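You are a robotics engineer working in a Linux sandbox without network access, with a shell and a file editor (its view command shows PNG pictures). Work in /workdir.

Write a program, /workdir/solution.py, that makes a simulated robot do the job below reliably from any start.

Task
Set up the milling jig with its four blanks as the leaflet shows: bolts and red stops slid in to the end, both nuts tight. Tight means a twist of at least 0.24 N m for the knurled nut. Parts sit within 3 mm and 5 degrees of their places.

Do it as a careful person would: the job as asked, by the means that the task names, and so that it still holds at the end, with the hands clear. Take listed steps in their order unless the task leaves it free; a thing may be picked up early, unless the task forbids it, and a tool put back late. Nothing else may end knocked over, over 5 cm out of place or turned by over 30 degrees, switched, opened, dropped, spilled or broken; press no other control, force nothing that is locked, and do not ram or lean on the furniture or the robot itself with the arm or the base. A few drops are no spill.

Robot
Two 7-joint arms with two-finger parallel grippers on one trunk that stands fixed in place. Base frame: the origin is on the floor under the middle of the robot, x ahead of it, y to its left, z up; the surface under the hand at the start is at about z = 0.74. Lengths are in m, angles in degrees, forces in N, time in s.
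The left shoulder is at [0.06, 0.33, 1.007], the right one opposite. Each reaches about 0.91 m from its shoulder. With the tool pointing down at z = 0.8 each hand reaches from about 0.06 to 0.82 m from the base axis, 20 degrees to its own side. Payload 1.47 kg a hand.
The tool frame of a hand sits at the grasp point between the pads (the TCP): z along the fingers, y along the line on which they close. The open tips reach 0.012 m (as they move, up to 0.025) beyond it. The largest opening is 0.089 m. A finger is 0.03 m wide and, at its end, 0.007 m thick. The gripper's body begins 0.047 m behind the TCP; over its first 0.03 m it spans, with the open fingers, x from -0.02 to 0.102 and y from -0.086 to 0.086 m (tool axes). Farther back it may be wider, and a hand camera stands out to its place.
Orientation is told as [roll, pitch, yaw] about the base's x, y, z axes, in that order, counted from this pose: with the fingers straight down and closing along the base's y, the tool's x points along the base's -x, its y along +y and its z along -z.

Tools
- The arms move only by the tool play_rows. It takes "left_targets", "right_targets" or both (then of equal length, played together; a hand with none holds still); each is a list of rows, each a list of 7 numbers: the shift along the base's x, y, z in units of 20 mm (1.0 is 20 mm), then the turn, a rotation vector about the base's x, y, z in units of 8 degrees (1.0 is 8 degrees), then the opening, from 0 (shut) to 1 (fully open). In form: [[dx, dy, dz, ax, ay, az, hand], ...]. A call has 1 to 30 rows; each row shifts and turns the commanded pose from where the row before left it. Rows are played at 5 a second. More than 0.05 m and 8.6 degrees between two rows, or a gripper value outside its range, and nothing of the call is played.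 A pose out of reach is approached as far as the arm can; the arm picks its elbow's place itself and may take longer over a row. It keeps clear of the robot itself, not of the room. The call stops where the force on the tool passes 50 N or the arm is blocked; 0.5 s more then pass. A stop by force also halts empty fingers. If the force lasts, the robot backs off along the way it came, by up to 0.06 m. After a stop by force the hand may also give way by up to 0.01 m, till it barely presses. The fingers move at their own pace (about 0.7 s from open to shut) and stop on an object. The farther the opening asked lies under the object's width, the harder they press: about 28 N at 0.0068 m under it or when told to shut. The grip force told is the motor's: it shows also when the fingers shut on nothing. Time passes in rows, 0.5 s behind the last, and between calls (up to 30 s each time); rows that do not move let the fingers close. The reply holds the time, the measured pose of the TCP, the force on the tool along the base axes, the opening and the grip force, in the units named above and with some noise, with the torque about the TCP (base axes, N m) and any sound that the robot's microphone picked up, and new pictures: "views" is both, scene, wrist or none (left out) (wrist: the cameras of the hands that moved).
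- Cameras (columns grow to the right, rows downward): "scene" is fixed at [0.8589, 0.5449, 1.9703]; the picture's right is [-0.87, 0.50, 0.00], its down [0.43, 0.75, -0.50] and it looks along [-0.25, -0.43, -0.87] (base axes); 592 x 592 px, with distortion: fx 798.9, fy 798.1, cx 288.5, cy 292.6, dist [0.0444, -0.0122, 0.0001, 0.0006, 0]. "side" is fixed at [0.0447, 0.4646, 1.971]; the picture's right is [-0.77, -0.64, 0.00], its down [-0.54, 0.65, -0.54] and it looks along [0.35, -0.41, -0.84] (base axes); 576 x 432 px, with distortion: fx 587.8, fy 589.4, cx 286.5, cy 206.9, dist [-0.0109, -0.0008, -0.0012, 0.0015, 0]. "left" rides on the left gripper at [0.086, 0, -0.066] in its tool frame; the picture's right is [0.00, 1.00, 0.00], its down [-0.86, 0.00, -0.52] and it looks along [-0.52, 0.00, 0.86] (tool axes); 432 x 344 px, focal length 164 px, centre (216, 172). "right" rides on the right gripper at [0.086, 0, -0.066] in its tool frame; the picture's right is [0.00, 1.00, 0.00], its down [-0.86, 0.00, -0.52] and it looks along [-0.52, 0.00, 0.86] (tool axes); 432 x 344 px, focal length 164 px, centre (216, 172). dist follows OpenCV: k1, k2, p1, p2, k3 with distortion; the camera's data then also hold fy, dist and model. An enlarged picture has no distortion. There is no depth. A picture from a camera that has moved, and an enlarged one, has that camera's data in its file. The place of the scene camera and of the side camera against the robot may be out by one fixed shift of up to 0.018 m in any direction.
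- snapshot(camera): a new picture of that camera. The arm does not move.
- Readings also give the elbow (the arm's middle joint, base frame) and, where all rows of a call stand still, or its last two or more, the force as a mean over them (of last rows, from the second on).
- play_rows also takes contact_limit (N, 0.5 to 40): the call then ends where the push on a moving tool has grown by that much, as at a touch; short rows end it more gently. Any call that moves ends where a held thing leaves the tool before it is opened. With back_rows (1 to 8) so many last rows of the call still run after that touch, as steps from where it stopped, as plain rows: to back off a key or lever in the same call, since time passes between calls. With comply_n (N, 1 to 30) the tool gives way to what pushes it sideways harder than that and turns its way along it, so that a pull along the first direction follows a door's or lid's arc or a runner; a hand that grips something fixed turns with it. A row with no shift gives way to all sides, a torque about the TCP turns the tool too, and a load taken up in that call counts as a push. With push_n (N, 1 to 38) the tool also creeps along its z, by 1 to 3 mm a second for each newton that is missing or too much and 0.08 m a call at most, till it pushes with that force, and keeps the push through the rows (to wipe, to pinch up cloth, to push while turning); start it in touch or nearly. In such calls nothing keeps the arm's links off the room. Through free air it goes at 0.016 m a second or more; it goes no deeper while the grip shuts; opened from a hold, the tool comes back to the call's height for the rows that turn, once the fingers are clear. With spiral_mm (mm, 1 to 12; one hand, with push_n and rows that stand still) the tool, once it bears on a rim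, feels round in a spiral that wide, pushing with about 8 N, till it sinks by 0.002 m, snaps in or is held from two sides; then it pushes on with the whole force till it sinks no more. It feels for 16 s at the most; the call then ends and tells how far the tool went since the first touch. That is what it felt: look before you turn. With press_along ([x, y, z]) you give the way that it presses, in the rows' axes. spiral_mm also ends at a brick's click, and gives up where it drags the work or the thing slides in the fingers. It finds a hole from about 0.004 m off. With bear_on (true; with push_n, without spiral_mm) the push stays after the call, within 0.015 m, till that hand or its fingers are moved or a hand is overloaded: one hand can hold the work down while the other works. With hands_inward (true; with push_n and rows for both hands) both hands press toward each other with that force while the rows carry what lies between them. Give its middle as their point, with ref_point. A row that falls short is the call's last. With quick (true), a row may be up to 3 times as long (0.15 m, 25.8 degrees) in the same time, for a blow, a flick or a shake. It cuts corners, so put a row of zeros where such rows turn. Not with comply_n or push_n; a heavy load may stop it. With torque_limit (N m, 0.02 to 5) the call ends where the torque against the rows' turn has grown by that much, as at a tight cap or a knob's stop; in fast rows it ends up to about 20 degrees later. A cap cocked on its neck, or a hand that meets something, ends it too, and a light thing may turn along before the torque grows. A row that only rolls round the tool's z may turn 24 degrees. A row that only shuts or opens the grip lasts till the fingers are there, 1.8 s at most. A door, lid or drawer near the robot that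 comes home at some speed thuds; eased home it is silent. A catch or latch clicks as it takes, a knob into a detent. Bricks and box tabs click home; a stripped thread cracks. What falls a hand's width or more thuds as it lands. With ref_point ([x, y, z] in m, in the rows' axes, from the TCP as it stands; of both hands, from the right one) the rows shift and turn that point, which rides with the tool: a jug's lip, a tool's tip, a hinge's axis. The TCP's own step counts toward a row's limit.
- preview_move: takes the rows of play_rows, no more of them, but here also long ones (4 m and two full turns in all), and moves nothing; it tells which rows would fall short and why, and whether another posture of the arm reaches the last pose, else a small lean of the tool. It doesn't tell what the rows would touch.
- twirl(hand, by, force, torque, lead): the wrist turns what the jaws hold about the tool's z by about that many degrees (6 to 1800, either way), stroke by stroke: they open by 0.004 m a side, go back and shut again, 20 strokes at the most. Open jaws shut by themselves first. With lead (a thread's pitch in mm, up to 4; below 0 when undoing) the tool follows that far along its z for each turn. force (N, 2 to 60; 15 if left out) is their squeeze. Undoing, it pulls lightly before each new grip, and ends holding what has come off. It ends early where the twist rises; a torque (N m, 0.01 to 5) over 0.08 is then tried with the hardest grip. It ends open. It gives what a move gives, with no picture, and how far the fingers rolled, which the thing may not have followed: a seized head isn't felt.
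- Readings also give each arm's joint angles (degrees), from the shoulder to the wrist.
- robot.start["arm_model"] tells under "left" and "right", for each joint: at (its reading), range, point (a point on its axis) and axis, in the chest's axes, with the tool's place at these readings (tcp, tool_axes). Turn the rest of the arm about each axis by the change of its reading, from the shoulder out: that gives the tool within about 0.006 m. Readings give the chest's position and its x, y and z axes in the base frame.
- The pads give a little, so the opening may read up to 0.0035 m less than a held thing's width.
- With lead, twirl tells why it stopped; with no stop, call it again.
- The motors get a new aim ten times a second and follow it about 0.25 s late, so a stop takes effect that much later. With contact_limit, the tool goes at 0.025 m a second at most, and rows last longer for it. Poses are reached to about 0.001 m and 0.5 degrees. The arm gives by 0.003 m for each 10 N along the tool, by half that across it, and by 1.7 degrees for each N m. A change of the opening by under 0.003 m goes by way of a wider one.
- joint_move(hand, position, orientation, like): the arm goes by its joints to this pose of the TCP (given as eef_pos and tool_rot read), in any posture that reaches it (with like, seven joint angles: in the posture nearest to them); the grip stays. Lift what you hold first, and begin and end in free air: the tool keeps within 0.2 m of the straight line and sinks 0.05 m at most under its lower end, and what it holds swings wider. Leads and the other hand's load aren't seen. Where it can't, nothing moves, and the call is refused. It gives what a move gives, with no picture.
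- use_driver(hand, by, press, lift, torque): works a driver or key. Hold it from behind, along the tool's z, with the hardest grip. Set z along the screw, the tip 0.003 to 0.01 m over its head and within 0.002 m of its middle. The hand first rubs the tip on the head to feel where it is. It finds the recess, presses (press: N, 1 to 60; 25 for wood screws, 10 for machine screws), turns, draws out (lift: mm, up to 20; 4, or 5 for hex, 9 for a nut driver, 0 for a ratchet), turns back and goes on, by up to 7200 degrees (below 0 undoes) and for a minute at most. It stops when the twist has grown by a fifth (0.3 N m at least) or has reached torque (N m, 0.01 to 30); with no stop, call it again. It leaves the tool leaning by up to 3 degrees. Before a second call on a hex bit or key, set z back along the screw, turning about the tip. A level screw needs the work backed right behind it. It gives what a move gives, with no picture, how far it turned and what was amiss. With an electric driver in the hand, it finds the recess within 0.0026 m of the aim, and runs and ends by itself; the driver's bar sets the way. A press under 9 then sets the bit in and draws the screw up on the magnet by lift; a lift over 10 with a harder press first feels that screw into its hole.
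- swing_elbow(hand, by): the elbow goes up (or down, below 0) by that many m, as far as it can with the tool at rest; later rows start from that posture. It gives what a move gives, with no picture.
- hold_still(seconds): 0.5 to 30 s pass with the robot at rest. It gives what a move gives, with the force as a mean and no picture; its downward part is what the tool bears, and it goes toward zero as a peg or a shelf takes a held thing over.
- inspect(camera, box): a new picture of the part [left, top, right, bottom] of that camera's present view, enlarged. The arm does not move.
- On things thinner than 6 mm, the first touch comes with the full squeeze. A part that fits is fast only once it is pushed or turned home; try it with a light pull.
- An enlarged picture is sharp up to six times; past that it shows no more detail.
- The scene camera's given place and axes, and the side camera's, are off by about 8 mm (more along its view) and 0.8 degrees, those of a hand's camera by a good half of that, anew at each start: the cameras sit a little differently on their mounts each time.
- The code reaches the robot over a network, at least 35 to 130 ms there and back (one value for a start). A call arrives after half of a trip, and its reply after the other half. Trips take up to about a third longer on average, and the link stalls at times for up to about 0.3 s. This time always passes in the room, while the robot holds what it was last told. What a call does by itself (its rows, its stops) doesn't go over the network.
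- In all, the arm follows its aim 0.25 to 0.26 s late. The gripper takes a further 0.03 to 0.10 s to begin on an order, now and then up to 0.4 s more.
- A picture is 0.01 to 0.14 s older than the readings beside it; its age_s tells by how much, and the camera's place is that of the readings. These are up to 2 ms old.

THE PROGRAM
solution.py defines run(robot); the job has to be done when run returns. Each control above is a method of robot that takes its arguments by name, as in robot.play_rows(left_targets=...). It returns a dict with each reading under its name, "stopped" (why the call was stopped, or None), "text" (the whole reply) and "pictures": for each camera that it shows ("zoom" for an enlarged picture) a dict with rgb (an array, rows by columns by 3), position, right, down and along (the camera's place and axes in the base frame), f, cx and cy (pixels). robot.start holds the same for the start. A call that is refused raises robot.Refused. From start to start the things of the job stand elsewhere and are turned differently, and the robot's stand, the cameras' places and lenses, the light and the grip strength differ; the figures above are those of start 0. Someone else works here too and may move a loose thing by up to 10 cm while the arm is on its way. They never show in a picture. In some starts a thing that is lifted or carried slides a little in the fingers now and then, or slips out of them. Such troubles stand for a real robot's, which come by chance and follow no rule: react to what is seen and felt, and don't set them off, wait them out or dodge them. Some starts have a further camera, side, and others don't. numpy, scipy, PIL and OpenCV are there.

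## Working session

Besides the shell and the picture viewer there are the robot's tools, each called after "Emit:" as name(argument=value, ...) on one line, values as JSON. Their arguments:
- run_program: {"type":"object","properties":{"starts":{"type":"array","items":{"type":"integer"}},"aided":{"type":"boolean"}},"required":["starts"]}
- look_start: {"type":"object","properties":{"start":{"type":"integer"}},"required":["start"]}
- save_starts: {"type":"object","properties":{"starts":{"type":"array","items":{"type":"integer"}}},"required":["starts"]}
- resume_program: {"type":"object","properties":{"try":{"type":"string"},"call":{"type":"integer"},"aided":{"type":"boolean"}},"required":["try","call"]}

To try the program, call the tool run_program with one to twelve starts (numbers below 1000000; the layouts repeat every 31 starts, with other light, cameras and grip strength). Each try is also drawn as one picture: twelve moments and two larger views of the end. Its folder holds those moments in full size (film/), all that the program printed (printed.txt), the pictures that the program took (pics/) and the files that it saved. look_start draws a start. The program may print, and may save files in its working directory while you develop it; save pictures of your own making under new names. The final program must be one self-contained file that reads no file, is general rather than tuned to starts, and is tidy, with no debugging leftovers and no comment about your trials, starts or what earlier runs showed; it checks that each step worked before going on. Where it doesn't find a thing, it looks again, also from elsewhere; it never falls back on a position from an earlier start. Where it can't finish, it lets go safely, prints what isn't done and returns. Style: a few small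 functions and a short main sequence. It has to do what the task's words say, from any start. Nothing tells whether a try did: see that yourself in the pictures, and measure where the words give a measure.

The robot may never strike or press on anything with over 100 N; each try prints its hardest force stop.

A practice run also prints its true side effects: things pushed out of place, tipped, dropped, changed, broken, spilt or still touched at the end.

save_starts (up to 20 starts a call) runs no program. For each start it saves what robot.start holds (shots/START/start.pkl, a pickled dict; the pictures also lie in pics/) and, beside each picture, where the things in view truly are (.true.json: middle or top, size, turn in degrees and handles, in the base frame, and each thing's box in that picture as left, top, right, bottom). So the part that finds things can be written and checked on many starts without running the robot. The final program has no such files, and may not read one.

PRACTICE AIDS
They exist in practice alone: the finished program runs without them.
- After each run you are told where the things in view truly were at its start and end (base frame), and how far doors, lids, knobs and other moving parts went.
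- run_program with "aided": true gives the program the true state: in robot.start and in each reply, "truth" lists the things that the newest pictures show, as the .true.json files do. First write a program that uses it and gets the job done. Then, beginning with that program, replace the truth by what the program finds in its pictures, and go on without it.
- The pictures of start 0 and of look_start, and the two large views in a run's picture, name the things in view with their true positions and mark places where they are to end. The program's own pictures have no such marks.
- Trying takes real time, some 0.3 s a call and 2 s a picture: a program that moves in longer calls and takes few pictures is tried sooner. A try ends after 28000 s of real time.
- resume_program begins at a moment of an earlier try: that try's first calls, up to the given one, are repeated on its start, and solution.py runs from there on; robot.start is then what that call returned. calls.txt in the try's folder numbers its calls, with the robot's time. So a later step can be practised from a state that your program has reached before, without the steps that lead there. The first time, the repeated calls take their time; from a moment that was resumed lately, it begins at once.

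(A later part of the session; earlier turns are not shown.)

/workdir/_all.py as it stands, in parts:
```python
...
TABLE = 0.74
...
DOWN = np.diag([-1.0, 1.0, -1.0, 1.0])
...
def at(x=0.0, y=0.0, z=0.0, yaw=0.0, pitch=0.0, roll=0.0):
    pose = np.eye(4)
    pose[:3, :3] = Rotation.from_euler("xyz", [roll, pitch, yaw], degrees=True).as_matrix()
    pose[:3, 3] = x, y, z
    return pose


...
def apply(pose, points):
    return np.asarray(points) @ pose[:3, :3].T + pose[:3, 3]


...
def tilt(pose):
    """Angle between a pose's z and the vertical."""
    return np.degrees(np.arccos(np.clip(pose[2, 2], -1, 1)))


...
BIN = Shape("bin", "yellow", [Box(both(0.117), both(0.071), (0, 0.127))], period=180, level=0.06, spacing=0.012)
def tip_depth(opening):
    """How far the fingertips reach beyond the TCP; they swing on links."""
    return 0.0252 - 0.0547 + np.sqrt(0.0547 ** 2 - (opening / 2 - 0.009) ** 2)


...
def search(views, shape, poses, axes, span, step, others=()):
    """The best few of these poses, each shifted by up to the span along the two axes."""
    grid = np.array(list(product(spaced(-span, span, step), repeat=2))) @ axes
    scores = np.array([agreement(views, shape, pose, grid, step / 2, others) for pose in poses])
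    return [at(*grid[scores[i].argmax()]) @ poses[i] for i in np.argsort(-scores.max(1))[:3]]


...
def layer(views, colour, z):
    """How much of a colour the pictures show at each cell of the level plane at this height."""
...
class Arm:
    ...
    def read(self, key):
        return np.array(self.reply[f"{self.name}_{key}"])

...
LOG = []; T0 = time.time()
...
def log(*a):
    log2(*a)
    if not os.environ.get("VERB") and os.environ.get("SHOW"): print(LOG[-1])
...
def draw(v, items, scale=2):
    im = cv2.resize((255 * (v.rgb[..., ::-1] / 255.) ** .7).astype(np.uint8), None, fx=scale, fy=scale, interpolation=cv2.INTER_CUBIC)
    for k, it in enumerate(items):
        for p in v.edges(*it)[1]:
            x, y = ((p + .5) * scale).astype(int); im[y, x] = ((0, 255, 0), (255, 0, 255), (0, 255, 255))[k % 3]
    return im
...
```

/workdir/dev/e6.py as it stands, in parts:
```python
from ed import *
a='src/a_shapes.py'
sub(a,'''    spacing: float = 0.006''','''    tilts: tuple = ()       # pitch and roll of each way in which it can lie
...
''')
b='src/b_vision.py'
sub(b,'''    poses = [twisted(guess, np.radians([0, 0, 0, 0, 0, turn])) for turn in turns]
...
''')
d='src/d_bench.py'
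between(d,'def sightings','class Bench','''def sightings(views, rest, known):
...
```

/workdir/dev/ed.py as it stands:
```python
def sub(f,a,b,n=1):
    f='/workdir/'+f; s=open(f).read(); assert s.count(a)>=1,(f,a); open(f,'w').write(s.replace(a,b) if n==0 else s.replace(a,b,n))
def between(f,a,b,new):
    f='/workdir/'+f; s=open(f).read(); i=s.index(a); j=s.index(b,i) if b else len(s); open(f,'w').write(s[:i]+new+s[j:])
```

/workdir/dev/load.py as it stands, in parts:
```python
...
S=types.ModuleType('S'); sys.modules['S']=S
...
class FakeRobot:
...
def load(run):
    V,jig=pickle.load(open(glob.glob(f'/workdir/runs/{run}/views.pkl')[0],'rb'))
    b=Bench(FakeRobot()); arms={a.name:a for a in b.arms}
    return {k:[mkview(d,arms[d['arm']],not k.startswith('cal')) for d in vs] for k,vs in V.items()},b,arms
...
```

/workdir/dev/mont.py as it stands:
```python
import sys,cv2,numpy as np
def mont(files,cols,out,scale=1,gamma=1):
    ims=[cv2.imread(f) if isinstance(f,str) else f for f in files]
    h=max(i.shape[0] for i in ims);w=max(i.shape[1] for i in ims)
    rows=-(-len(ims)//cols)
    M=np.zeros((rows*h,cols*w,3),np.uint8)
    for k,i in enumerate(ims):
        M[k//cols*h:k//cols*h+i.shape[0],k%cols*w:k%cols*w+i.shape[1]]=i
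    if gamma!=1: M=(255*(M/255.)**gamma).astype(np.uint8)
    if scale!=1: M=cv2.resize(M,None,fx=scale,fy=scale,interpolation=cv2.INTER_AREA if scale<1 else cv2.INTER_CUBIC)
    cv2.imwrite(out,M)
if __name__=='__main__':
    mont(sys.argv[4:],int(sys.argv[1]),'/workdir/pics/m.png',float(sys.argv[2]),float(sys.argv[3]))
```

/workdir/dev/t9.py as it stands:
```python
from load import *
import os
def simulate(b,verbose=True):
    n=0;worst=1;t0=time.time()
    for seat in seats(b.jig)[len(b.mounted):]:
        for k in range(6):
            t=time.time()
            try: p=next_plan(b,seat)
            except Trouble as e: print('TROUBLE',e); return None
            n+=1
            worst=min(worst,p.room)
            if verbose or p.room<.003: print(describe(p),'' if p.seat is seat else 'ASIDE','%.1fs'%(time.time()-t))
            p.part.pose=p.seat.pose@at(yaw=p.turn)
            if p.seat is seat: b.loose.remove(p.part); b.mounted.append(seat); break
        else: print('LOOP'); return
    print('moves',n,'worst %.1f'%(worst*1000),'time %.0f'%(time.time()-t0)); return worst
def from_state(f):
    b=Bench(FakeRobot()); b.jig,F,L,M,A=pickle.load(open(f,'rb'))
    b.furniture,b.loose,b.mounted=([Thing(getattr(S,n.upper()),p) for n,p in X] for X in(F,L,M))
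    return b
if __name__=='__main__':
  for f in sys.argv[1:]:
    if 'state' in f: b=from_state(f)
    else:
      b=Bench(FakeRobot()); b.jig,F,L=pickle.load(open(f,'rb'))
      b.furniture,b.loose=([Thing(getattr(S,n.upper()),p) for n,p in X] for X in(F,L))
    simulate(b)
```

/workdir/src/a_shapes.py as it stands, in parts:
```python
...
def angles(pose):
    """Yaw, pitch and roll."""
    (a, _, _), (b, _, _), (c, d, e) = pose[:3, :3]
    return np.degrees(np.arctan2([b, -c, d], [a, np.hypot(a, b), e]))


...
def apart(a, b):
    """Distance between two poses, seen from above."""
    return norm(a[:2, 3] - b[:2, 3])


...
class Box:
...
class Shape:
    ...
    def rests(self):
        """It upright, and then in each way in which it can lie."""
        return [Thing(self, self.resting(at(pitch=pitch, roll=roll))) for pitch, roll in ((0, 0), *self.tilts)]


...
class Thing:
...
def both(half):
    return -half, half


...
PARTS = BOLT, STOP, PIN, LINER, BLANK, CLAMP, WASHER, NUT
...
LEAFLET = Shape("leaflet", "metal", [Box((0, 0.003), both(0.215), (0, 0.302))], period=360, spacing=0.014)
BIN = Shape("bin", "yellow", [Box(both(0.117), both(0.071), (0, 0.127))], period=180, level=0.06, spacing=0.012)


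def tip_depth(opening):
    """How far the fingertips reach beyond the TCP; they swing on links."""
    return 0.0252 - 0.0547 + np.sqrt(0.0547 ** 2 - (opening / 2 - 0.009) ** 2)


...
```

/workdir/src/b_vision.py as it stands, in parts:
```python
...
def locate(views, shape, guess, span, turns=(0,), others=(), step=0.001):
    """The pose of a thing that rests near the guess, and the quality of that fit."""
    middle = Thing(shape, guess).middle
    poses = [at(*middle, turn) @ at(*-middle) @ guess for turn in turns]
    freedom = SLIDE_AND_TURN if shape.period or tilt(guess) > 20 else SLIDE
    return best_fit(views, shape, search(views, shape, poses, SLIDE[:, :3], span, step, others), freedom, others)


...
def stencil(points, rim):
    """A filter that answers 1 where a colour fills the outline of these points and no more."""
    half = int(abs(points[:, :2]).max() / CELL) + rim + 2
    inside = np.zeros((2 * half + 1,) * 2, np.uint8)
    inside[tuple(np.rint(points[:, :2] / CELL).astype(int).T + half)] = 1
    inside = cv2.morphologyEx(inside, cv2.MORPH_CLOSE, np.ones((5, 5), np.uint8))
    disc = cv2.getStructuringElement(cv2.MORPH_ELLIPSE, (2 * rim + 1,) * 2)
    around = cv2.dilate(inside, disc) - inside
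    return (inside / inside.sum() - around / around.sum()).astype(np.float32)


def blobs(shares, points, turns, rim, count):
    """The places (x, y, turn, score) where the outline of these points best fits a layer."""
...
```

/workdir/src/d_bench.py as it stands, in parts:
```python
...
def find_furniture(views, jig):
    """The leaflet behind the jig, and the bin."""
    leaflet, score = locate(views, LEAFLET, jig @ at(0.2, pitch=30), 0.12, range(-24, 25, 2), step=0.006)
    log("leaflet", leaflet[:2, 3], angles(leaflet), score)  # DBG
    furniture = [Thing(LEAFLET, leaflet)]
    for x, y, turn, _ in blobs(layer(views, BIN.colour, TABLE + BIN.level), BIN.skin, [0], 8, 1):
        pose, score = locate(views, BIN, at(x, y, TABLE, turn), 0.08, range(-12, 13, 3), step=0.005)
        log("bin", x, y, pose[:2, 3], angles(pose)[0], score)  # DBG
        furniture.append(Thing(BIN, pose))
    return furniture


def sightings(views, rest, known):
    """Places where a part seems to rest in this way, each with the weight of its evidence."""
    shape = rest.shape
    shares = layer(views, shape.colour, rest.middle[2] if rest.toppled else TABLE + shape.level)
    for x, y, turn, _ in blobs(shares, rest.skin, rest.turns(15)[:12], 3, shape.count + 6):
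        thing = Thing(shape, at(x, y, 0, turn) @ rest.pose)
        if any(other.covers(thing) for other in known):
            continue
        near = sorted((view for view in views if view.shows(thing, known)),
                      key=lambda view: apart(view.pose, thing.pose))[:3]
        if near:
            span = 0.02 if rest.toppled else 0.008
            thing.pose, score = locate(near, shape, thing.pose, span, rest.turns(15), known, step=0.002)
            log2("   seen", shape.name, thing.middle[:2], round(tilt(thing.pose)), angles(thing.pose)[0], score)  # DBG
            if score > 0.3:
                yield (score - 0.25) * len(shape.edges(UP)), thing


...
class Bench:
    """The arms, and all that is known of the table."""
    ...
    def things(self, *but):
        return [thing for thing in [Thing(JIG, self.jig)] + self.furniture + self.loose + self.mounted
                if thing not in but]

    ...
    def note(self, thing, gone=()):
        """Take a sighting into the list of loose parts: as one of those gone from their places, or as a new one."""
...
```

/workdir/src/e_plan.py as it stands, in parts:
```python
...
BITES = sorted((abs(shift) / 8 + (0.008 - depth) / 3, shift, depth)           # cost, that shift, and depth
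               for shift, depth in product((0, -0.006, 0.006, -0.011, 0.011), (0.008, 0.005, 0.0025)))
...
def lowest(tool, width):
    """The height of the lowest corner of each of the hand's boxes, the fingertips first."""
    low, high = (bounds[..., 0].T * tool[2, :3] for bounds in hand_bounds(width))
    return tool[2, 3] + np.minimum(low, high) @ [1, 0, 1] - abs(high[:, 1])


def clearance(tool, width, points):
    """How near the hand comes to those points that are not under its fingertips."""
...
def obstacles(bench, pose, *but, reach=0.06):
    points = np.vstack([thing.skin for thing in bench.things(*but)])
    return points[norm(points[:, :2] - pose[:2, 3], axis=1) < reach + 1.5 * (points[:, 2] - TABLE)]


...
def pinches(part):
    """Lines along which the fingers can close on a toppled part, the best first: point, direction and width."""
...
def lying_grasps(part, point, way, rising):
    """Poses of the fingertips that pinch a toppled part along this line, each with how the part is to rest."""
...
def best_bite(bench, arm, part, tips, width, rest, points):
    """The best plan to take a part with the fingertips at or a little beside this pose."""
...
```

View /workdir/runs/027_start96/film.png

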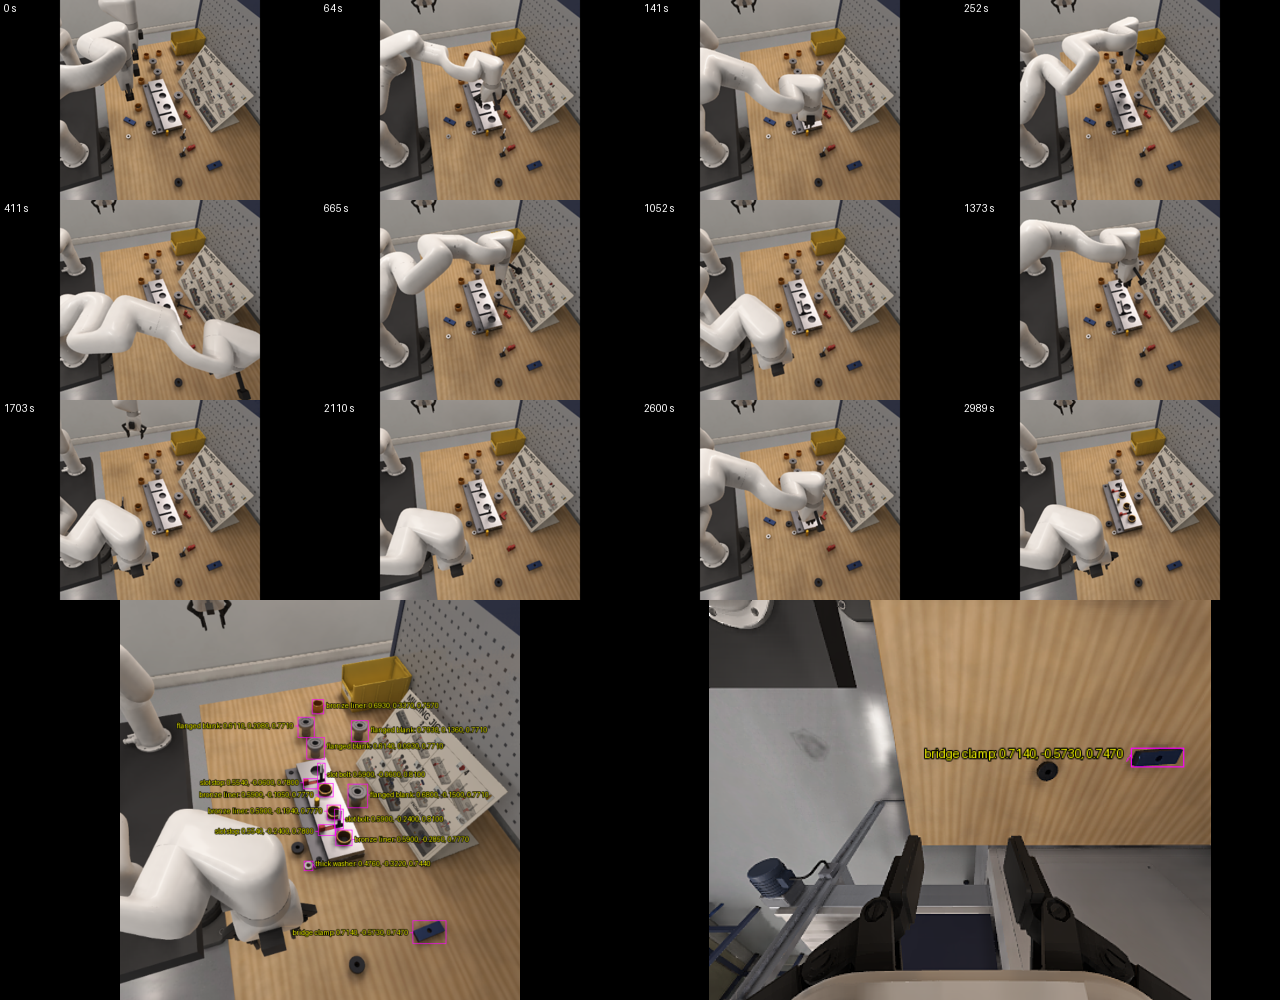

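```bash
cd /workdir && python - <<'EOF'
import glob,re,pickle,numpy as np
for f in sorted(glob.glob('runs/02[04-7]_*/log.txt')):
    L=open(f).read()
    m=re.search(r' bin (\S+) (\S+) \[([^\]]*)\] (\S+) (\S+)',L); l=re.search(r' leaflet \[([^\]]*)\] \[([^\]]*)\] (\S+)',L)
    st=sorted(glob.glob(f[:-7]+'state_*'))
    if not st or not l: continue
    jig=pickle.load(open(st[0],'rb'))[0][:2,3]
    s=int(f.split('start')[1].split('/')[0])
    print(f[5:-8],'L%d'%(s%31),'jig',jig.round(2),'| leaflet',(np.array(l[1].split(),float)-jig).round(2),l[2].split()[0][:5],l[3][:4],'| bin',m and ((np.array([m[1],m[2]],float)-jig).round(2),(np.array(m[3].split(),float)-jig).round(3),m[4],m[5][:4]),re.search(r'missing.*',L)[0][8:])
EOF
```

```text
020_start0 L0 jig [ 0.54 -0.05] | leaflet [0.19 0.09] 2.975 0.69 | bin None []
020_start10 L10 jig [0.59 0.  ] | leaflet [ 0.2  -0.09] 4.006 0.66 | bin None []
020_start11 L11 jig [ 0.54 -0.05] | leaflet [ 0.19 -0.07] -5.72 0.65 | bin None []
020_start12 L12 jig [ 0.54 -0.15] | leaflet [0.2  0.09] -13.6 0.67 | bin None []
020_start13 L13 jig [ 0.54 -0.05] | leaflet [0.16 0.07] 2.302 0.64 | bin None []
020_start14 L14 jig [ 0.54 -0.1 ] | leaflet [ 0.18 -0.08] -1.69 0.65 | bin (array([0.25, 0.47]), array([0.329, 0.493]), '-4.884', '0.38') []
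020_start15 L15 jig [0.59 0.05] | leaflet [0.22 0.  ] 10.98 0.64 | bin None []
020_start2 L2 jig [0.59 0.1 ] | leaflet [ 0.2  -0.01] -10.3 0.67 | bin None []
020_start5 L5 jig [ 0.54 -0.1 ] | leaflet [0.19 0.01] -11.8 0.67 | bin None []
020_start7 L7 jig [0.64 0.05] | leaflet [ 0.16 -0.04] 0.153 0.63 | bin None []
020_start8 L8 jig [0.59 0.05] | leaflet [0.2  0.04] -9.34 0.63 | bin None []
020_start9 L9 jig [0.59 0.1 ] | leaflet [ 0.21 -0.02] -0.60 0.66 | bin None []
024_start32 L1 jig [0.59 0.05] | leaflet [0.18 0.02] -5.32 0.66 | bin None []
024_start34 L3 jig [ 0.59 -0.15] | leaflet [ 0.17 -0.05] 7.630 0.71 | bin (array([0.24, 0.48]), array([0.325, 0.498]), '-1.245', '0.36') []
024_start35 L4 jig [ 0.64 -0.05] | leaflet [ 0.19 -0.1 ] -2.77 0.67 | bin None []
024_start36 L5 jig [ 0.54 -0.09] | leaflet [0.19 0.01] -12.1 0.65 | bin None []
024_start37 L6 jig [ 0.54 -0.05] | leaflet [0.2  0.06] -8.10 0.69 | bin None []
024_start38 L7 jig [0.64 0.05] | leaflet [ 0.16 -0.04] 0.217 0.65 | bin None []
024_start39 L8 jig [0.59 0.05] | leaflet [0.19 0.04] -8.36 0.68 | bin None []
024_start40 L9 jig [0.59 0.1 ] | leaflet [ 0.21 -0.02] -0.88 0.69 | bin None []
024_start41 L10 jig [0.59 0.  ] | leaflet [ 0.2  -0.09] 4.151 0.67 | bin None []
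024_start43 L12 jig [ 0.54 -0.15] | leaflet [0.2  0.09] -14.6 0.68 | bin None []
024_start45 L14 jig [ 0.54 -0.1 ] | leaflet [ 0.18 -0.08] -0.35 0.67 | bin None []
024_start46 L15 jig [0.59 0.05] | leaflet [ 0.22 -0.  ] 13.50 0.68 | bin None []
026_start62 L0 jig [ 0.54 -0.05] | leaflet [0.19 0.09] 3.068 0.69 | bin None []
026_start63 L1 jig [0.59 0.05] | leaflet [0.18 0.02] -6.50 0.66 | bin None []
026_start64 L2 jig [0.59 0.1 ] | leaflet [ 0.2  -0.02] -7.38 0.66 | bin None []
026_start65 L3 jig [ 0.59 -0.14] | leaflet [ 0.17 -0.06] 7.48 0.69 | bin None []
026_start66 L4 jig [ 0.64 -0.05] | leaflet [ 0.19 -0.09] -3.52 0.68 | bin None []
026_start67 L5 jig [ 0.54 -0.1 ] | leaflet [0.19 0.01] -11.8 0.68 | bin None []
026_start68 L6 jig [ 0.54 -0.04] | leaflet [0.2  0.06] -7.91 0.65 | bin None []
026_start69 L7 jig [0.63 0.04] | leaflet [ 0.16 -0.04] -0.00 0.66 | bin None []
026_start70 L8 jig [0.59 0.05] | leaflet [0.19 0.05] -10.0 0.63 | bin None []
026_start71 L9 jig [0.6  0.11] | leaflet [ 0.21 -0.02] -0.71 0.63 | bin None []
026_start72 L10 jig [ 0.59 -0.  ] | leaflet [ 0.19 -0.09] 3.778 0.64 | bin None []
026_start73 L11 jig [ 0.54 -0.04] | leaflet [ 0.19 -0.07] -5.89 0.70 | bin None []
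027_start100 L7 jig [0.64 0.05] | leaflet [ 0.16 -0.05] 3.008 0.65 | bin None []
027_start74 L12 jig [ 0.54 -0.15] | leaflet [0.2  0.08] -12.7 0.64 | bin None []
027_start75 L13 jig [ 0.53 -0.04] | leaflet [0.16 0.07] 1.902 0.65 | bin None []
027_start76 L14 jig [ 0.54 -0.1 ] | leaflet [ 0.18 -0.08] -0.18 0.65 | bin None []
027_start77 L15 jig [0.59 0.05] | leaflet [ 0.22 -0.01] 13.96 0.63 | bin None []
027_start93 L0 jig [ 0.54 -0.04] | leaflet [0.19 0.09] 2.669 0.67 | bin None []
027_start94 L1 jig [0.59 0.05] | leaflet [0.18 0.02] -5.62 0.66 | bin None []
027_start95 L2 jig [0.59 0.09] | leaflet [ 0.2  -0.01] -10.4 0.68 | bin None []
027_start96 L3 jig [ 0.59 -0.15] | leaflet [ 0.17 -0.05] 7.971 0.65 | bin (array([0.16, 0.5 ]), array([0.207, 0.512]), '-13.51', '0.16') [[liner 1]]
027_start97 L4 jig [ 0.63 -0.05] | leaflet [ 0.19 -0.09] -3.65 0.64 | bin None []
027_start98 L5 jig [ 0.54 -0.1 ] | leaflet [0.19 0.01] -12.1 0.67 | bin None []
027_start99 L6 jig [ 0.55 -0.04] | leaflet [0.2  0.06] -7.89 0.69 | bin None []
```

```bash
cd /workdir/dev && cat > t25.py <<'EOF'
"""bin: views and yellow layer"""
from load import *
from t9 import from_state
def survey_views(run):
    V,b,arms=load(run)
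    ref=from_state(sorted(glob.glob(f'/workdir/runs/{run}/state_*.pkl'))[0])
    raw,jig=pickle.load(open(f'/workdir/runs/{run}/views.pkl','rb'))
    for n in arms: arms[n].mount,arms[n].frame=raw[n][0]['mount'],raw[n][0]['frame']
    return V['left']+V['right'],ref
if __name__=='__main__':
  ims=[]
  for run in sys.argv[1:]:
    views,ref=survey_views(run)
    P=ref.jig@at(.325,.495)
    for v in (views[1],views[2],views[4]): ims.append(draw(v,[(BIN,P)],1))
    L=layer(views,'yellow',TABLE+.06)[::-1,::-1]
    ims.append(cv2.resize(cv2.cvtColor((L*255).astype('u1'),cv2.COLOR_GRAY2BGR),(432,344)))
  mont(ims,4,'/workdir/pics/m.png')
EOF
python t25.py 027_start96 027_start94 027_start100 027_start95; rm -f log.txt
```

```text
(no output)
```

View /workdir/pics/m.png

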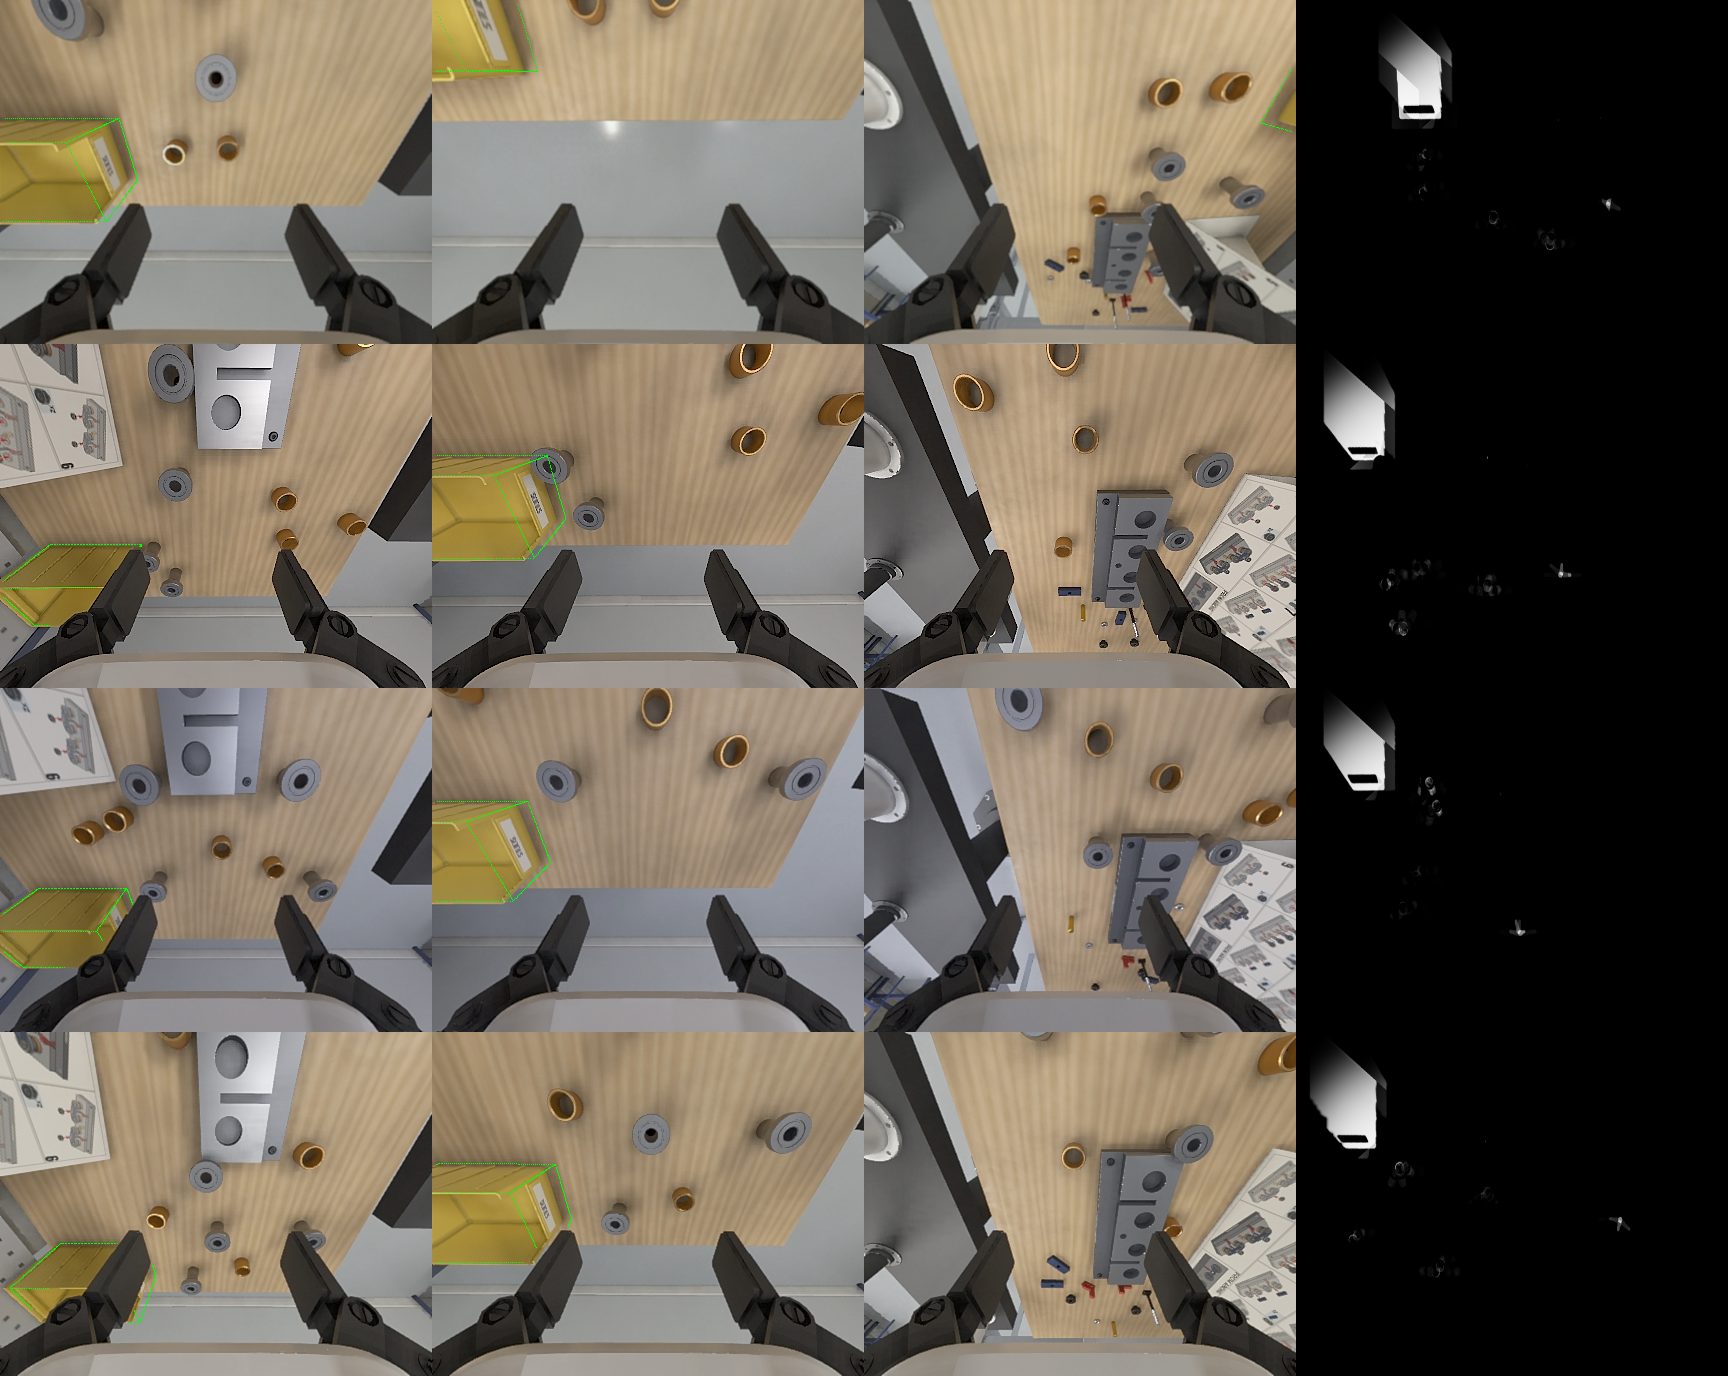

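```bash
cd /workdir/dev && python - <<'EOF'
from ed import *
sub('src/b_vision.py',"cv2.MORPH_CLOSE, np.ones((5, 5), np.uint8))","cv2.MORPH_CLOSE, np.ones((7, 7), np.uint8))")
sub('src/a_shapes.py','''BIN = Shape("bin", "yellow", [Box(both(0.117), both(0.071), (0, 0.127))], period=180, level=0.06, spacing=0.012)''','''BIN = Shape("bin", "yellow", [Box((-0.075, 0.117), both(0.071), (0, 0.127)),
                              Box((-0.115, -0.075), both(0.071), (0, 0.075))], period=360, level=0.06, spacing=0.012)''')
EOF
cat > t26.py <<'EOF'
from t25 import *
ims=[]
for run in sys.argv[1:]:
    views,ref=survey_views(run)
    (x,y,turn,s),=blobs(layer(views,'yellow',TABLE+.06),BIN.skin,[0],8,1)
    pose,q=locate(views,BIN,at(x,y,TABLE),.08,range(-12,13,3),step=.005)
    print(run,(np.array([x,y])-ref.jig[:2,3]).round(2),round(s,2),(pose-ref.jig)[:2,3].round(3),angles(pose)[0].round(1),round(q,2))
    for v in views[1:3]:
        im=draw(v,[(BIN,pose)],3); ims.append(im[:,:520])
mont(ims[:6],6,'/workdir/pics/m.png')
EOF
python t26.py 027_start96 027_start94 027_start100 027_start95 027_start74 027_start97 027_start99; rm -f log.txt
```

```text
027_start96 [0.3  0.49] 0.4 [0.339 0.503] 1.0 0.53
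027_start94 [0.31 0.49] 0.41 [0.345 0.502] 1.0 0.48
027_start100 [0.3  0.49] 0.36 [0.341 0.502] 0.9 0.53
027_start95 [0.31 0.48] 0.46 [0.349 0.5  ] 0.9 0.49
027_start74 [0.35 0.48] 0.44 [0.347 0.5  ] 1.1 0.48
027_start97 [0.3  0.47] 0.33 [0.343 0.504] 1.6 0.52
027_start99 [0.34 0.54] 0.47 [0.345 0.502] 0.9 0.49
```

View /workdir/pics/m.png

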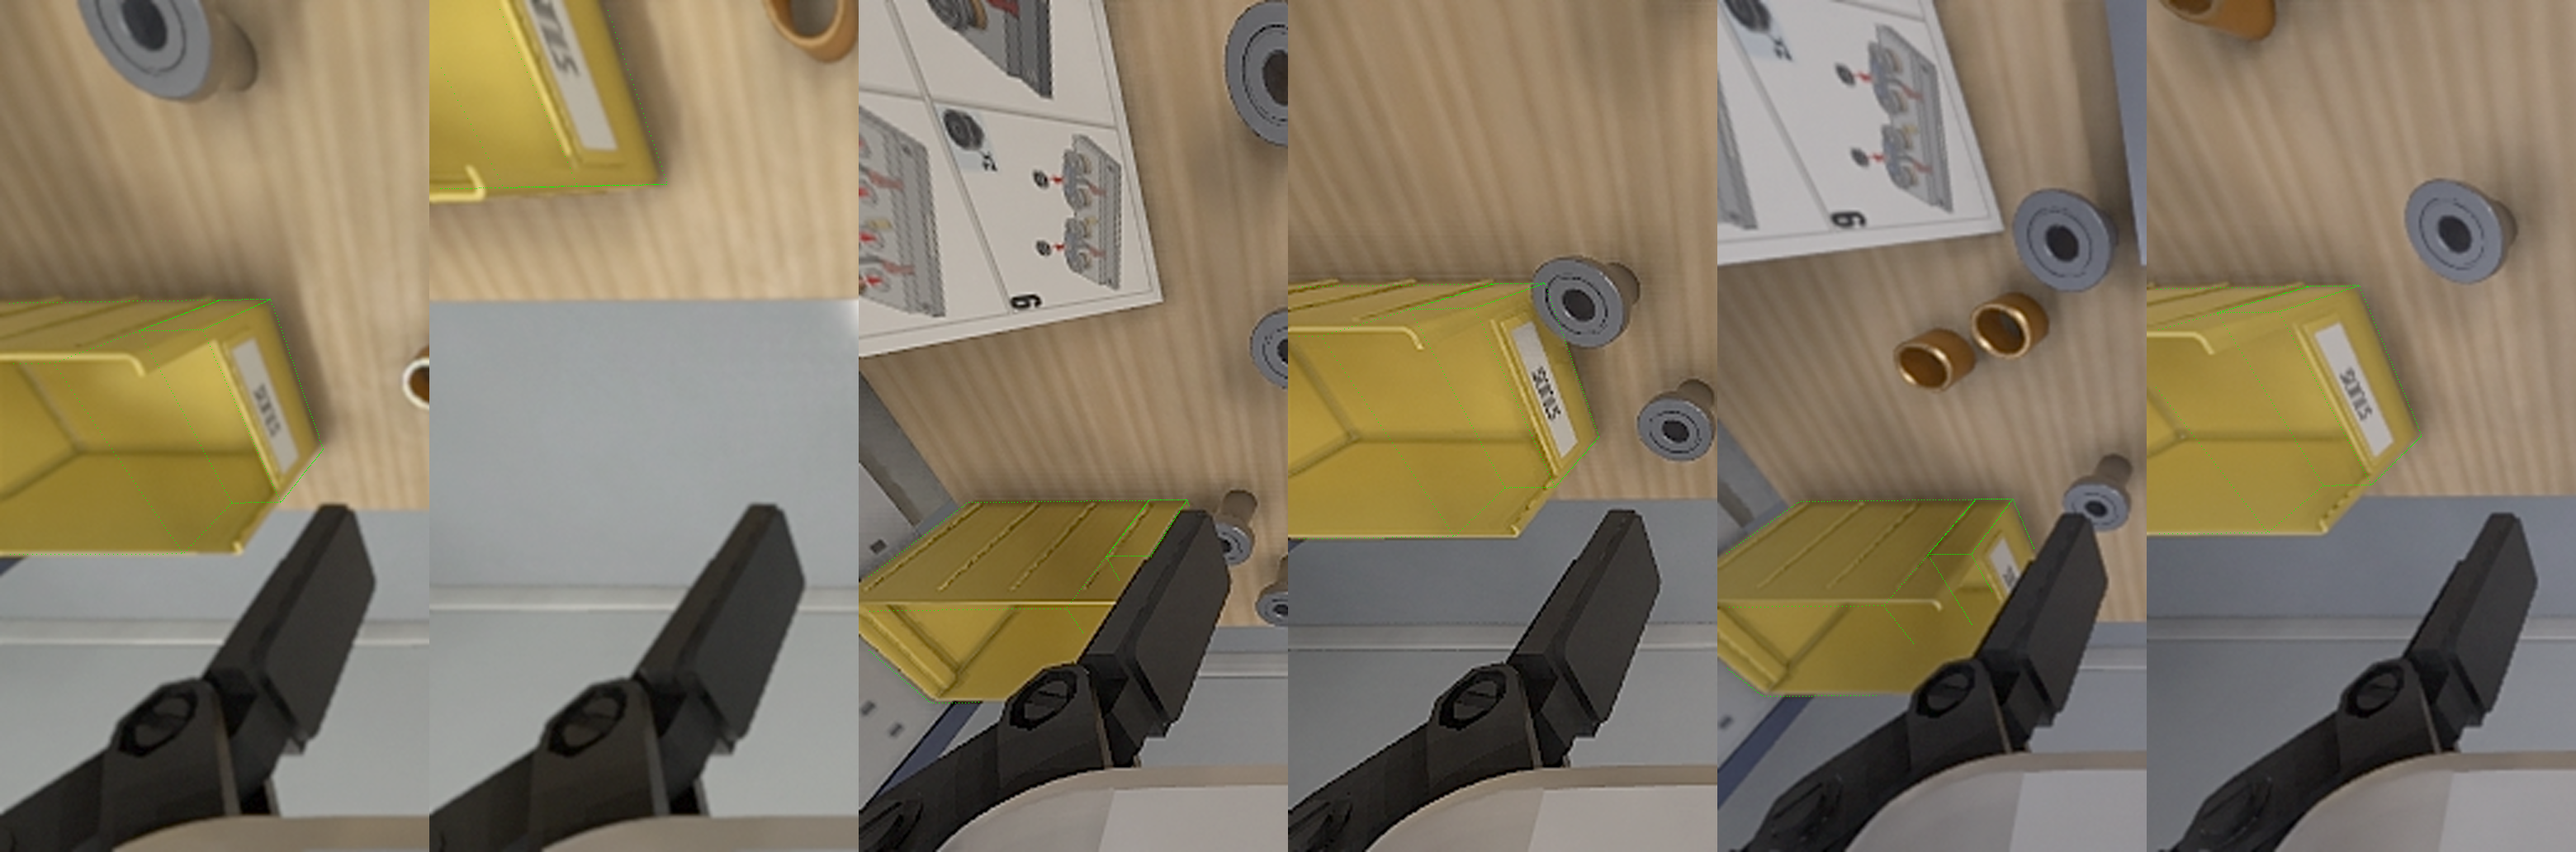

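```bash
cd /workdir/dev && python - <<'EOF'
from ed import *
between('src/a_shapes.py','BIN = Shape(','\n\n\ndef tip_depth','''BIN = Shape("bin", "yellow", [Box(both(0.117), both(0.071), (0, 0.127))], period=180, level=0.06, spacing=0.012)''')
sub('src/d_bench.py','''        furniture.append(Thing(BIN, pose))
''','''        if score > 0.3:
            furniture.append(Thing(BIN, pose))
''')
EOF
cat > t27.py <<'EOF'
"""whole survey from saved views + plan simulation"""
from t25 import *
from t9 import simulate
for run in sys.argv[1:]:
    views,ref=survey_views(run); b=Bench(FakeRobot()); b.jig=ref.jig; S.LOG.clear()
    b.furniture=find_furniture(views,b.jig)
    [b.note(t) for _,t in sorted([s for shape in PARTS for s in sightings(views,shape.rests[0],b.things())],key=lambda s:-s[0])]
    errs=[(p.shape.name,round(min(apart(q.pose,p.pose) for q in b.loose if q.shape is p.shape)*1000,1)) for p in ref.loose]
    print(run,[l[16:] for l in S.LOG if ' bin ' in l],len(b.loose),[e for e in errs if e[1]>1.5],end=' ')
    simulate(b,False); sys.stdout.flush()
EOF
(timeout 570 python t27.py 027_start{93,94,95,96,97,98,99,100} > /tmp/a.txt 2>&1 & timeout 570 python t27.py 026_start{70,71,72,73} 027_start{74,75,76,77} >/tmp/b.txt 2>&1; wait); cat /tmp/a.txt /tmp/b.txt | cut -c1-230; rm -f log.txt
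```

```text
027_start93 ['bin 0.886 0.492 [0.8898 0.4549] 0.6675 0.4507'] 19 [] moves 20 worst 6.3 time 7
027_start94 ['bin 0.9 0.542 [0.9402 0.5567] 1.52 0.5779'] 19 [] moves 21 worst 6.0 time 7
027_start95 ['bin 0.9 0.572 [0.9413 0.5946] 0.6359 0.6282'] 19 [] moves 19 worst 7.0 time 7
027_start96 ['bin 0.892 0.332 [0.9346 0.3485] 0.8757 0.6779'] 19 [] moves 19 worst 5.7 time 13
027_start97 ['bin 0.928 0.416 [0.9779 0.4531] 1.509 0.6703'] 19 [] moves 22 worst 7.0 time 13
027_start98 ['bin 0.854 0.372 [0.8857 0.3996] 1.485 0.5737'] 19 [] moves 20 worst 4.1 time 8
027_start99 ['bin 0.89 0.498 [0.8928 0.4583] 1.176 0.6156'] 19 [] moves 19 worst 7.0 time 12
027_start100 ['bin 0.938 0.542 [0.9859 0.5581] 1.991 0.6691'] 19 [('clamp', np.float64(2.0))] moves 24 worst 5.6 time 27
026_start70 ['bin 0.896 0.54 [0.9377 0.5539] 0.9055 0.5769'] 19 [] moves 20 worst 7.0 time 13
026_start71 ['bin 0.904 0.586 [0.9442 0.61  ] 0.8101 0.6492'] 19 [] moves 22 worst 7.0 time 12
026_start72 ['bin 0.876 0.49 [0.9432 0.499 ] 1.172 0.6275'] 19 [] moves 21 worst 7.0 time 28
026_start73 ['bin 0.886 0.498 [0.8873 0.4603] 1.947 0.6253'] 19 [] stop   right room  2.2 from [ 0.61 -0.2 ] yaw  -16 lean  0 w 11 shift 10 psi 330 -> [ 0.502 -0.132] yaw   -0 psi 336  3.5s
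moves 19 worst 2.2 time 11
027_start74 ['bin 0.886 0.338 [0.8896 0.3556] 0.7751 0.6297'] 19 [] moves 20 worst 7.0 time 8
027_start75 ['bin 0.88 0.494 [0.8844 0.4533] -0.05501 0.4374'] 19 [] moves 22 worst 6.7 time 10
027_start76 ['bin 0.856 0.376 [0.8874 0.4057] 1.224 0.6435'] 19 [] moves 19 worst 3.0 time 7
027_start77 ['bin 0.894 0.54 [0.9333 0.5549] 2.156 0.6016'] 19 [] moves 20 worst 7.0 time 9
```

```bash
cd /workdir && for s in 74 77 97 98; do python dev/brief.py 027_start$s | awk '/DROP [0-9]+ nut/{p=1} p' | cut -c1-200 | head -22; echo; done
```

```text
1862    !! TROUBLE === DROP 9 nut row 9
1865    !! | heard: thud
1865    !! TROUBLE a nut slipped out of the right hand
1878    !! recognise nut [ 0.528  -0.3536  0.7496] 180 -180 [0.4132 0.3473 0.175 0.67]
1878    !! found nut [ 0.528  -0.3536] 180
1878    !! missing []
1892    !! TROUBLE no nut stands ready
1892    !! TROUBLE === FAILED no nut stands ready
      
end  2074 3701  602 

1215    !! TROUBLE === DROP 9 nut row 4
1218    !! | heard: thud
1218    !! TROUBLE a nut slipped out of the left hand
1240    !! recognise nut [ 0.3459 -0.1399  0.7496] 180 -180 [0.448 0.3406 0.2213 0.6894]
1240    !! found nut [ 0.3459 -0.1399] 180
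1240    !! missing []
1252 nut    r r7.0 L0 w36 s0 ASIDE |m -0.9,-0.1 0d q0.73 |h -0.2,0.1,-0.0 -0,0,-0 q0.66/0.61/0.56 set 0.5,1.7,-1.0
3813    !! recognise nut [ 0.4177 -0.0269  0.7497] 0 0 [0.8235 0.4689 0.2308 0.374]
3813    !! found nut [ 0.4177 -0.0269] 0
3825 nut    l r7.0 L0 w36 s0 |m -0.2,0.7 0d q0.66 |h -0.6,-0.4,0.0 -0,-0,0 q0.66/0.61/0.55 j0.3 q0.81 b0.2,1.7 q0.44 low 0.7,-0.7,0.2  tw400 pus 10.2,-1.4,-0.1  tw1090 T tw681 T tw2 pus 9.2,-0.2,1.3 |
6138    !! TROUBLE no nut stands ready
6138    !! TROUBLE === FAILED no nut stands ready
      
end  7496 13307 6154

2109    !! TROUBLE === DROP 5 nut row 10
2113    !! | heard: thud
2113    !! TROUBLE a nut slipped out of the right hand
2126    !! recognise nut [ 0.5351 -0.3778  0.7582] 90 97.12 [0.2852 0.3853 0.6441 0.1991]
2126    !! found nut [ 0.5363 -0.3873] 90
2126    !! missing []
2139 nut    r r7.0 L21 w36 s11 ASIDE |m 0.6,-0.1 0d q0.70 |h -0.1,0.0,1.3 0,-0,-0 q0.66/0.72/0.66 set 0.9,0.8,-0.8
2172    !! recognise nut [ 0.4616 -0.2918  0.7497] 0 0 [0.8083 0.4607 0.2124 0.3599]
2172    !! found nut [ 0.4616 -0.2918] 0
2172 nut    r r7.0 L0 w36 s0 |m -0.2,-0.2 0d q0.71
2192    !! TROUBLE === DROP 6 nut row 10
2197    !! TROUBLE a nut slipped out of the right hand
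2210    !! recognise nut [ 0.4922 -0.1394  0.7496] 180 -180 [0.4314 0.327 0.2046 0.7036]
2210    !! found nut [ 0.4922 -0.1394] 180
2210    !! missing []
2224    !! TROUBLE no nut stands ready
2224    !! TROUBLE === FAILED no nut stands ready
      
end  3893 7295 2382 
```

```bash
cd /workdir/dev && cat > t28.py <<'EOF'
from load import *
from t9 import from_state
b=from_state(sorted(glob.glob(f'/workdir/runs/027_start74/state*'))[-1])
part=[p for p in b.loose if p.toppled][0]; pts=obstacles(b,part.pose,part,reach=.3)
for point,way,width in pinches(part):
    print(apply(inv(part.pose),point).round(4),way.round(2),width)
    for rising in (True,False):
        R=[(best_bite(b,arm,part,tips,width,rest,pts),rest,tips) for (tips,rest),arm in product(lying_grasps(part,point,way,rising),b.arms)]
        print('   ',rising,[(round(p.room,4),round(tilt(t@DOWN)),round(tilt(r))) for p,r,t in R if p.arm][:6])
point,way,width=pinches(part)[0]
for tips,rest in lying_grasps(part,point,way,True):
    o=[]
    for cost,shift,depth in BITES:
        tool=tips@at(shift,0,depth-tip_depth(width)); g=inv(part.pose)@tool
        o.append((round(1000*(min(*lowest(tool,width),*lowest(rest@g,width))-TABLE),1),round(1000*clearance(tool,width+.004,part.skin),1),shift,depth))
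    print(round(tilt(tips@DOWN)),round(tilt(rest@g@DOWN)),max(o))
EOF
timeout 300 python t28.py 2>&1 | cut -c1-200 | head -70; rm -f log.txt; grep -n "def axles" -A 12 src_026/e_plan.py
```

```text
[0.     0.     0.0144] [ 0. -1. -0.] 0.0364
    True []
    False [(np.float64(-0.0118), 21, 180), (np.float64(-0.0118), 12, 180), (np.float64(-0.0106), 0, 180), (np.float64(-0.0115), 15, 180)]
[0.     0.     0.0144] [-0.71 -0.71 -0.  ] 0.0364
    True []
    False [(np.float64(-0.0077), 21, 180), (np.float64(-0.0077), 12, 180), (np.float64(-0.0025), 0, 180), (np.float64(-0.0072), 15, 180), (np.float64(-0.0025), 0, 180)]
[0.     0.     0.0144] [-0.71  0.71 -0.  ] 0.0364
    True []
    False [(np.float64(-0.0081), 21, 180), (np.float64(-0.0081), 12, 180), (np.float64(-0.0012), 0, 180), (np.float64(-0.0051), 15, 180), (np.float64(-0.0081), 21, 180), (np.float64(-0.0048), 12, 180)
[0.     0.     0.0144] [-1. -0. -0.] 0.0364
    True []
    False [(np.float64(-0.0014), 21, 180), (np.float64(-0.0028), 12, 180), (0.007, 0, 180), (0.007, 15, 180), (np.float64(-0.0099), 21, 180), (np.float64(-0.0107), 12, 180)]
[0.    0.    0.005] [ 0. -1. -0.] 0.018
    True []
    False [(np.float64(-0.0106), 21, 180), (np.float64(-0.0109), 12, 180), (np.float64(-0.0074), 0, 180), (np.float64(-0.0104), 15, 180), (np.float64(-0.0025), 30, 180)]
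[0.    0.    0.005] [-0.71 -0.71 -0.  ] 0.018
    True []
    False [(np.float64(-0.0067), 12, 180), (np.float64(0.0017), 0, 180), (np.float64(-0.003), 15, 180), (np.float64(0.0017), 0, 180)]
[0.    0.    0.005] [-1. -0. -0.] 0.018
    True []
    False [(np.float64(-0.0028), 12, 180), (0.007, 0, 180), (0.007, 15, 180), (np.float64(-0.0106), 12, 180), (np.float64(-0.0088), 0, 180), (np.float64(-0.0022), 15, 180)]
[0.    0.    0.005] [-0.71  0.71 -0.  ] 0.018
    True []
    False [(np.float64(-0.0058), 12, 180), (np.float64(0.0029), 0, 180), (np.float64(-0.0), 15, 180), (np.float64(-0.0022), 12, 180), (np.float64(0.002), 0, 180), (np.float64(-0.0047), 15, 180)]
30 60 (np.float64(-1.8), np.float64(2.0), -0.006, 0.0025)
21 69 (np.float64(-2.8), np.float64(2.0), 0, 0.0025)
12 78 (np.float64(-8.5), np.float64(2.0), 0.011, 0.0025)
0 90 (np.float64(-30.8), np.float64(2.0), 0.011, 0.008)
15 105 (np.float64(-116.2), np.float64(2.0), 0.011, 0.008)
30 120 (np.float64(-192.4), np.float64(2.0), 0.011, 0.008)
45 135 (np.float64(-254.3), np.float64(2.0), 0.011, 0.008)
60 150 (np.float64(-297.6), np.float64(2.0), 0.011, 0.008)
69 159 (np.float64(-313.4), np.float64(2.0), 0.011, 0.008)
30 120 (np.float64(-192.4), np.float64(2.0), -0.011, 0.008)
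21 111 (np.float64(-148.1), np.float64(2.0), -0.011, 0.008)
12 102 (np.float64(-99.7), np.float64(2.0), -0.011, 0.008)
0 90 (np.float64(-76.8), np.float64(2.0), -0.011, 0.008)
15 75 (np.float64(-56.0), np.float64(2.0), -0.011, 0.0025)
30 60 (np.float64(-30.1), np.float64(2.0), -0.011, 0.0025)
45 45 (np.float64(-8.7), np.float64(2.0), 0, 0.0025)
60 30 (np.float64(0.2), np.float64(2.0), 0.011, 0.0025)
69 21 (np.float64(-4.3), np.float64(2.0), 0.011, 0.0025)
30 60 (np.float64(-1.8), np.float64(2.0), -0.006, 0.0025)
21 69 (np.float64(-2.8), np.float64(2.0), 0, 0.0025)
12 78 (np.float64(-8.5), np.float64(2.0), 0.011, 0.0025)
0 90 (np.float64(-30.8), np.float64(2.0), 0.011, 0.008)
15 105 (np.float64(-116.2), np.float64(2.0), 0.011, 0.008)
30 120 (np.float64(-192.4), np.float64(2.0), 0.011, 0.008)
45 135 (np.float64(-254.3), np.float64(2.0), 0.011, 0.008)
60 150 (np.float64(-297.6), np.float64(2.0), 0.011, 0.008)
69 159 (np.float64(-313.4), np.float64(2.0), 0.011, 0.008)
30 120 (np.float64(-192.4), np.float64(2.0), -0.011, 0.008)
21 111 (np.float64(-148.1), np.float64(2.0), -0.011, 0.008)
12 102 (np.float64(-99.7), np.float64(2.0), -0.011, 0.008)
0 90 (np.float64(-76.8), np.float64(2.0), -0.011, 0.008)
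15 75 (np.float64(-56.0), np.float64(2.0), -0.011, 0.0025)
30 60 (np.float64(-30.1), np.float64(2.0), -0.011, 0.0025)
45 45 (np.float64(-8.7), np.float64(2.0), 0, 0.0025)
60 30 (np.float64(0.2), np.float64(2.0), 0.011, 0.0025)
69 21 (np.float64(-4.3), np.float64(2.0), 0.011, 0.0025)
202:def axles(part):
203-    """Lines along which the fingers can close on a toppled part: point, direction, width, and the turn to give it."""
204-    shape, axis, lean = part.shape, part.pose[:3, 2], tilt(part.pose)
205-    (x, z), reserve = shape.grip, 0.007 if lean > 170 else 0.004
206-    ways = [at(yaw=turn)[:3, 0] for turn in range(0, 360, 45)] if lean > 170 else [np.cross(axis, UP)]
207-    for way, turn in product(ways, (lean - shape.settles if lean < 100 else 90, 0)):
208-        width = shape.widths[-1 if abs(way @ part.pose[:3, 0]) > 0.5 * norm(way) else 0]
209-        yield apply(part.pose, [x, 0, min(z + 0.008, shape.height - reserve)]), way / norm(way), width, turn
210-    if abs(lean - 90) < 20 and shape is not BOLT:
211-        yield apply(part.pose, [x, 0, shape.height / 2]), axis, shape.height, 0
212-
213-
214-def lying_grasps(part):
```

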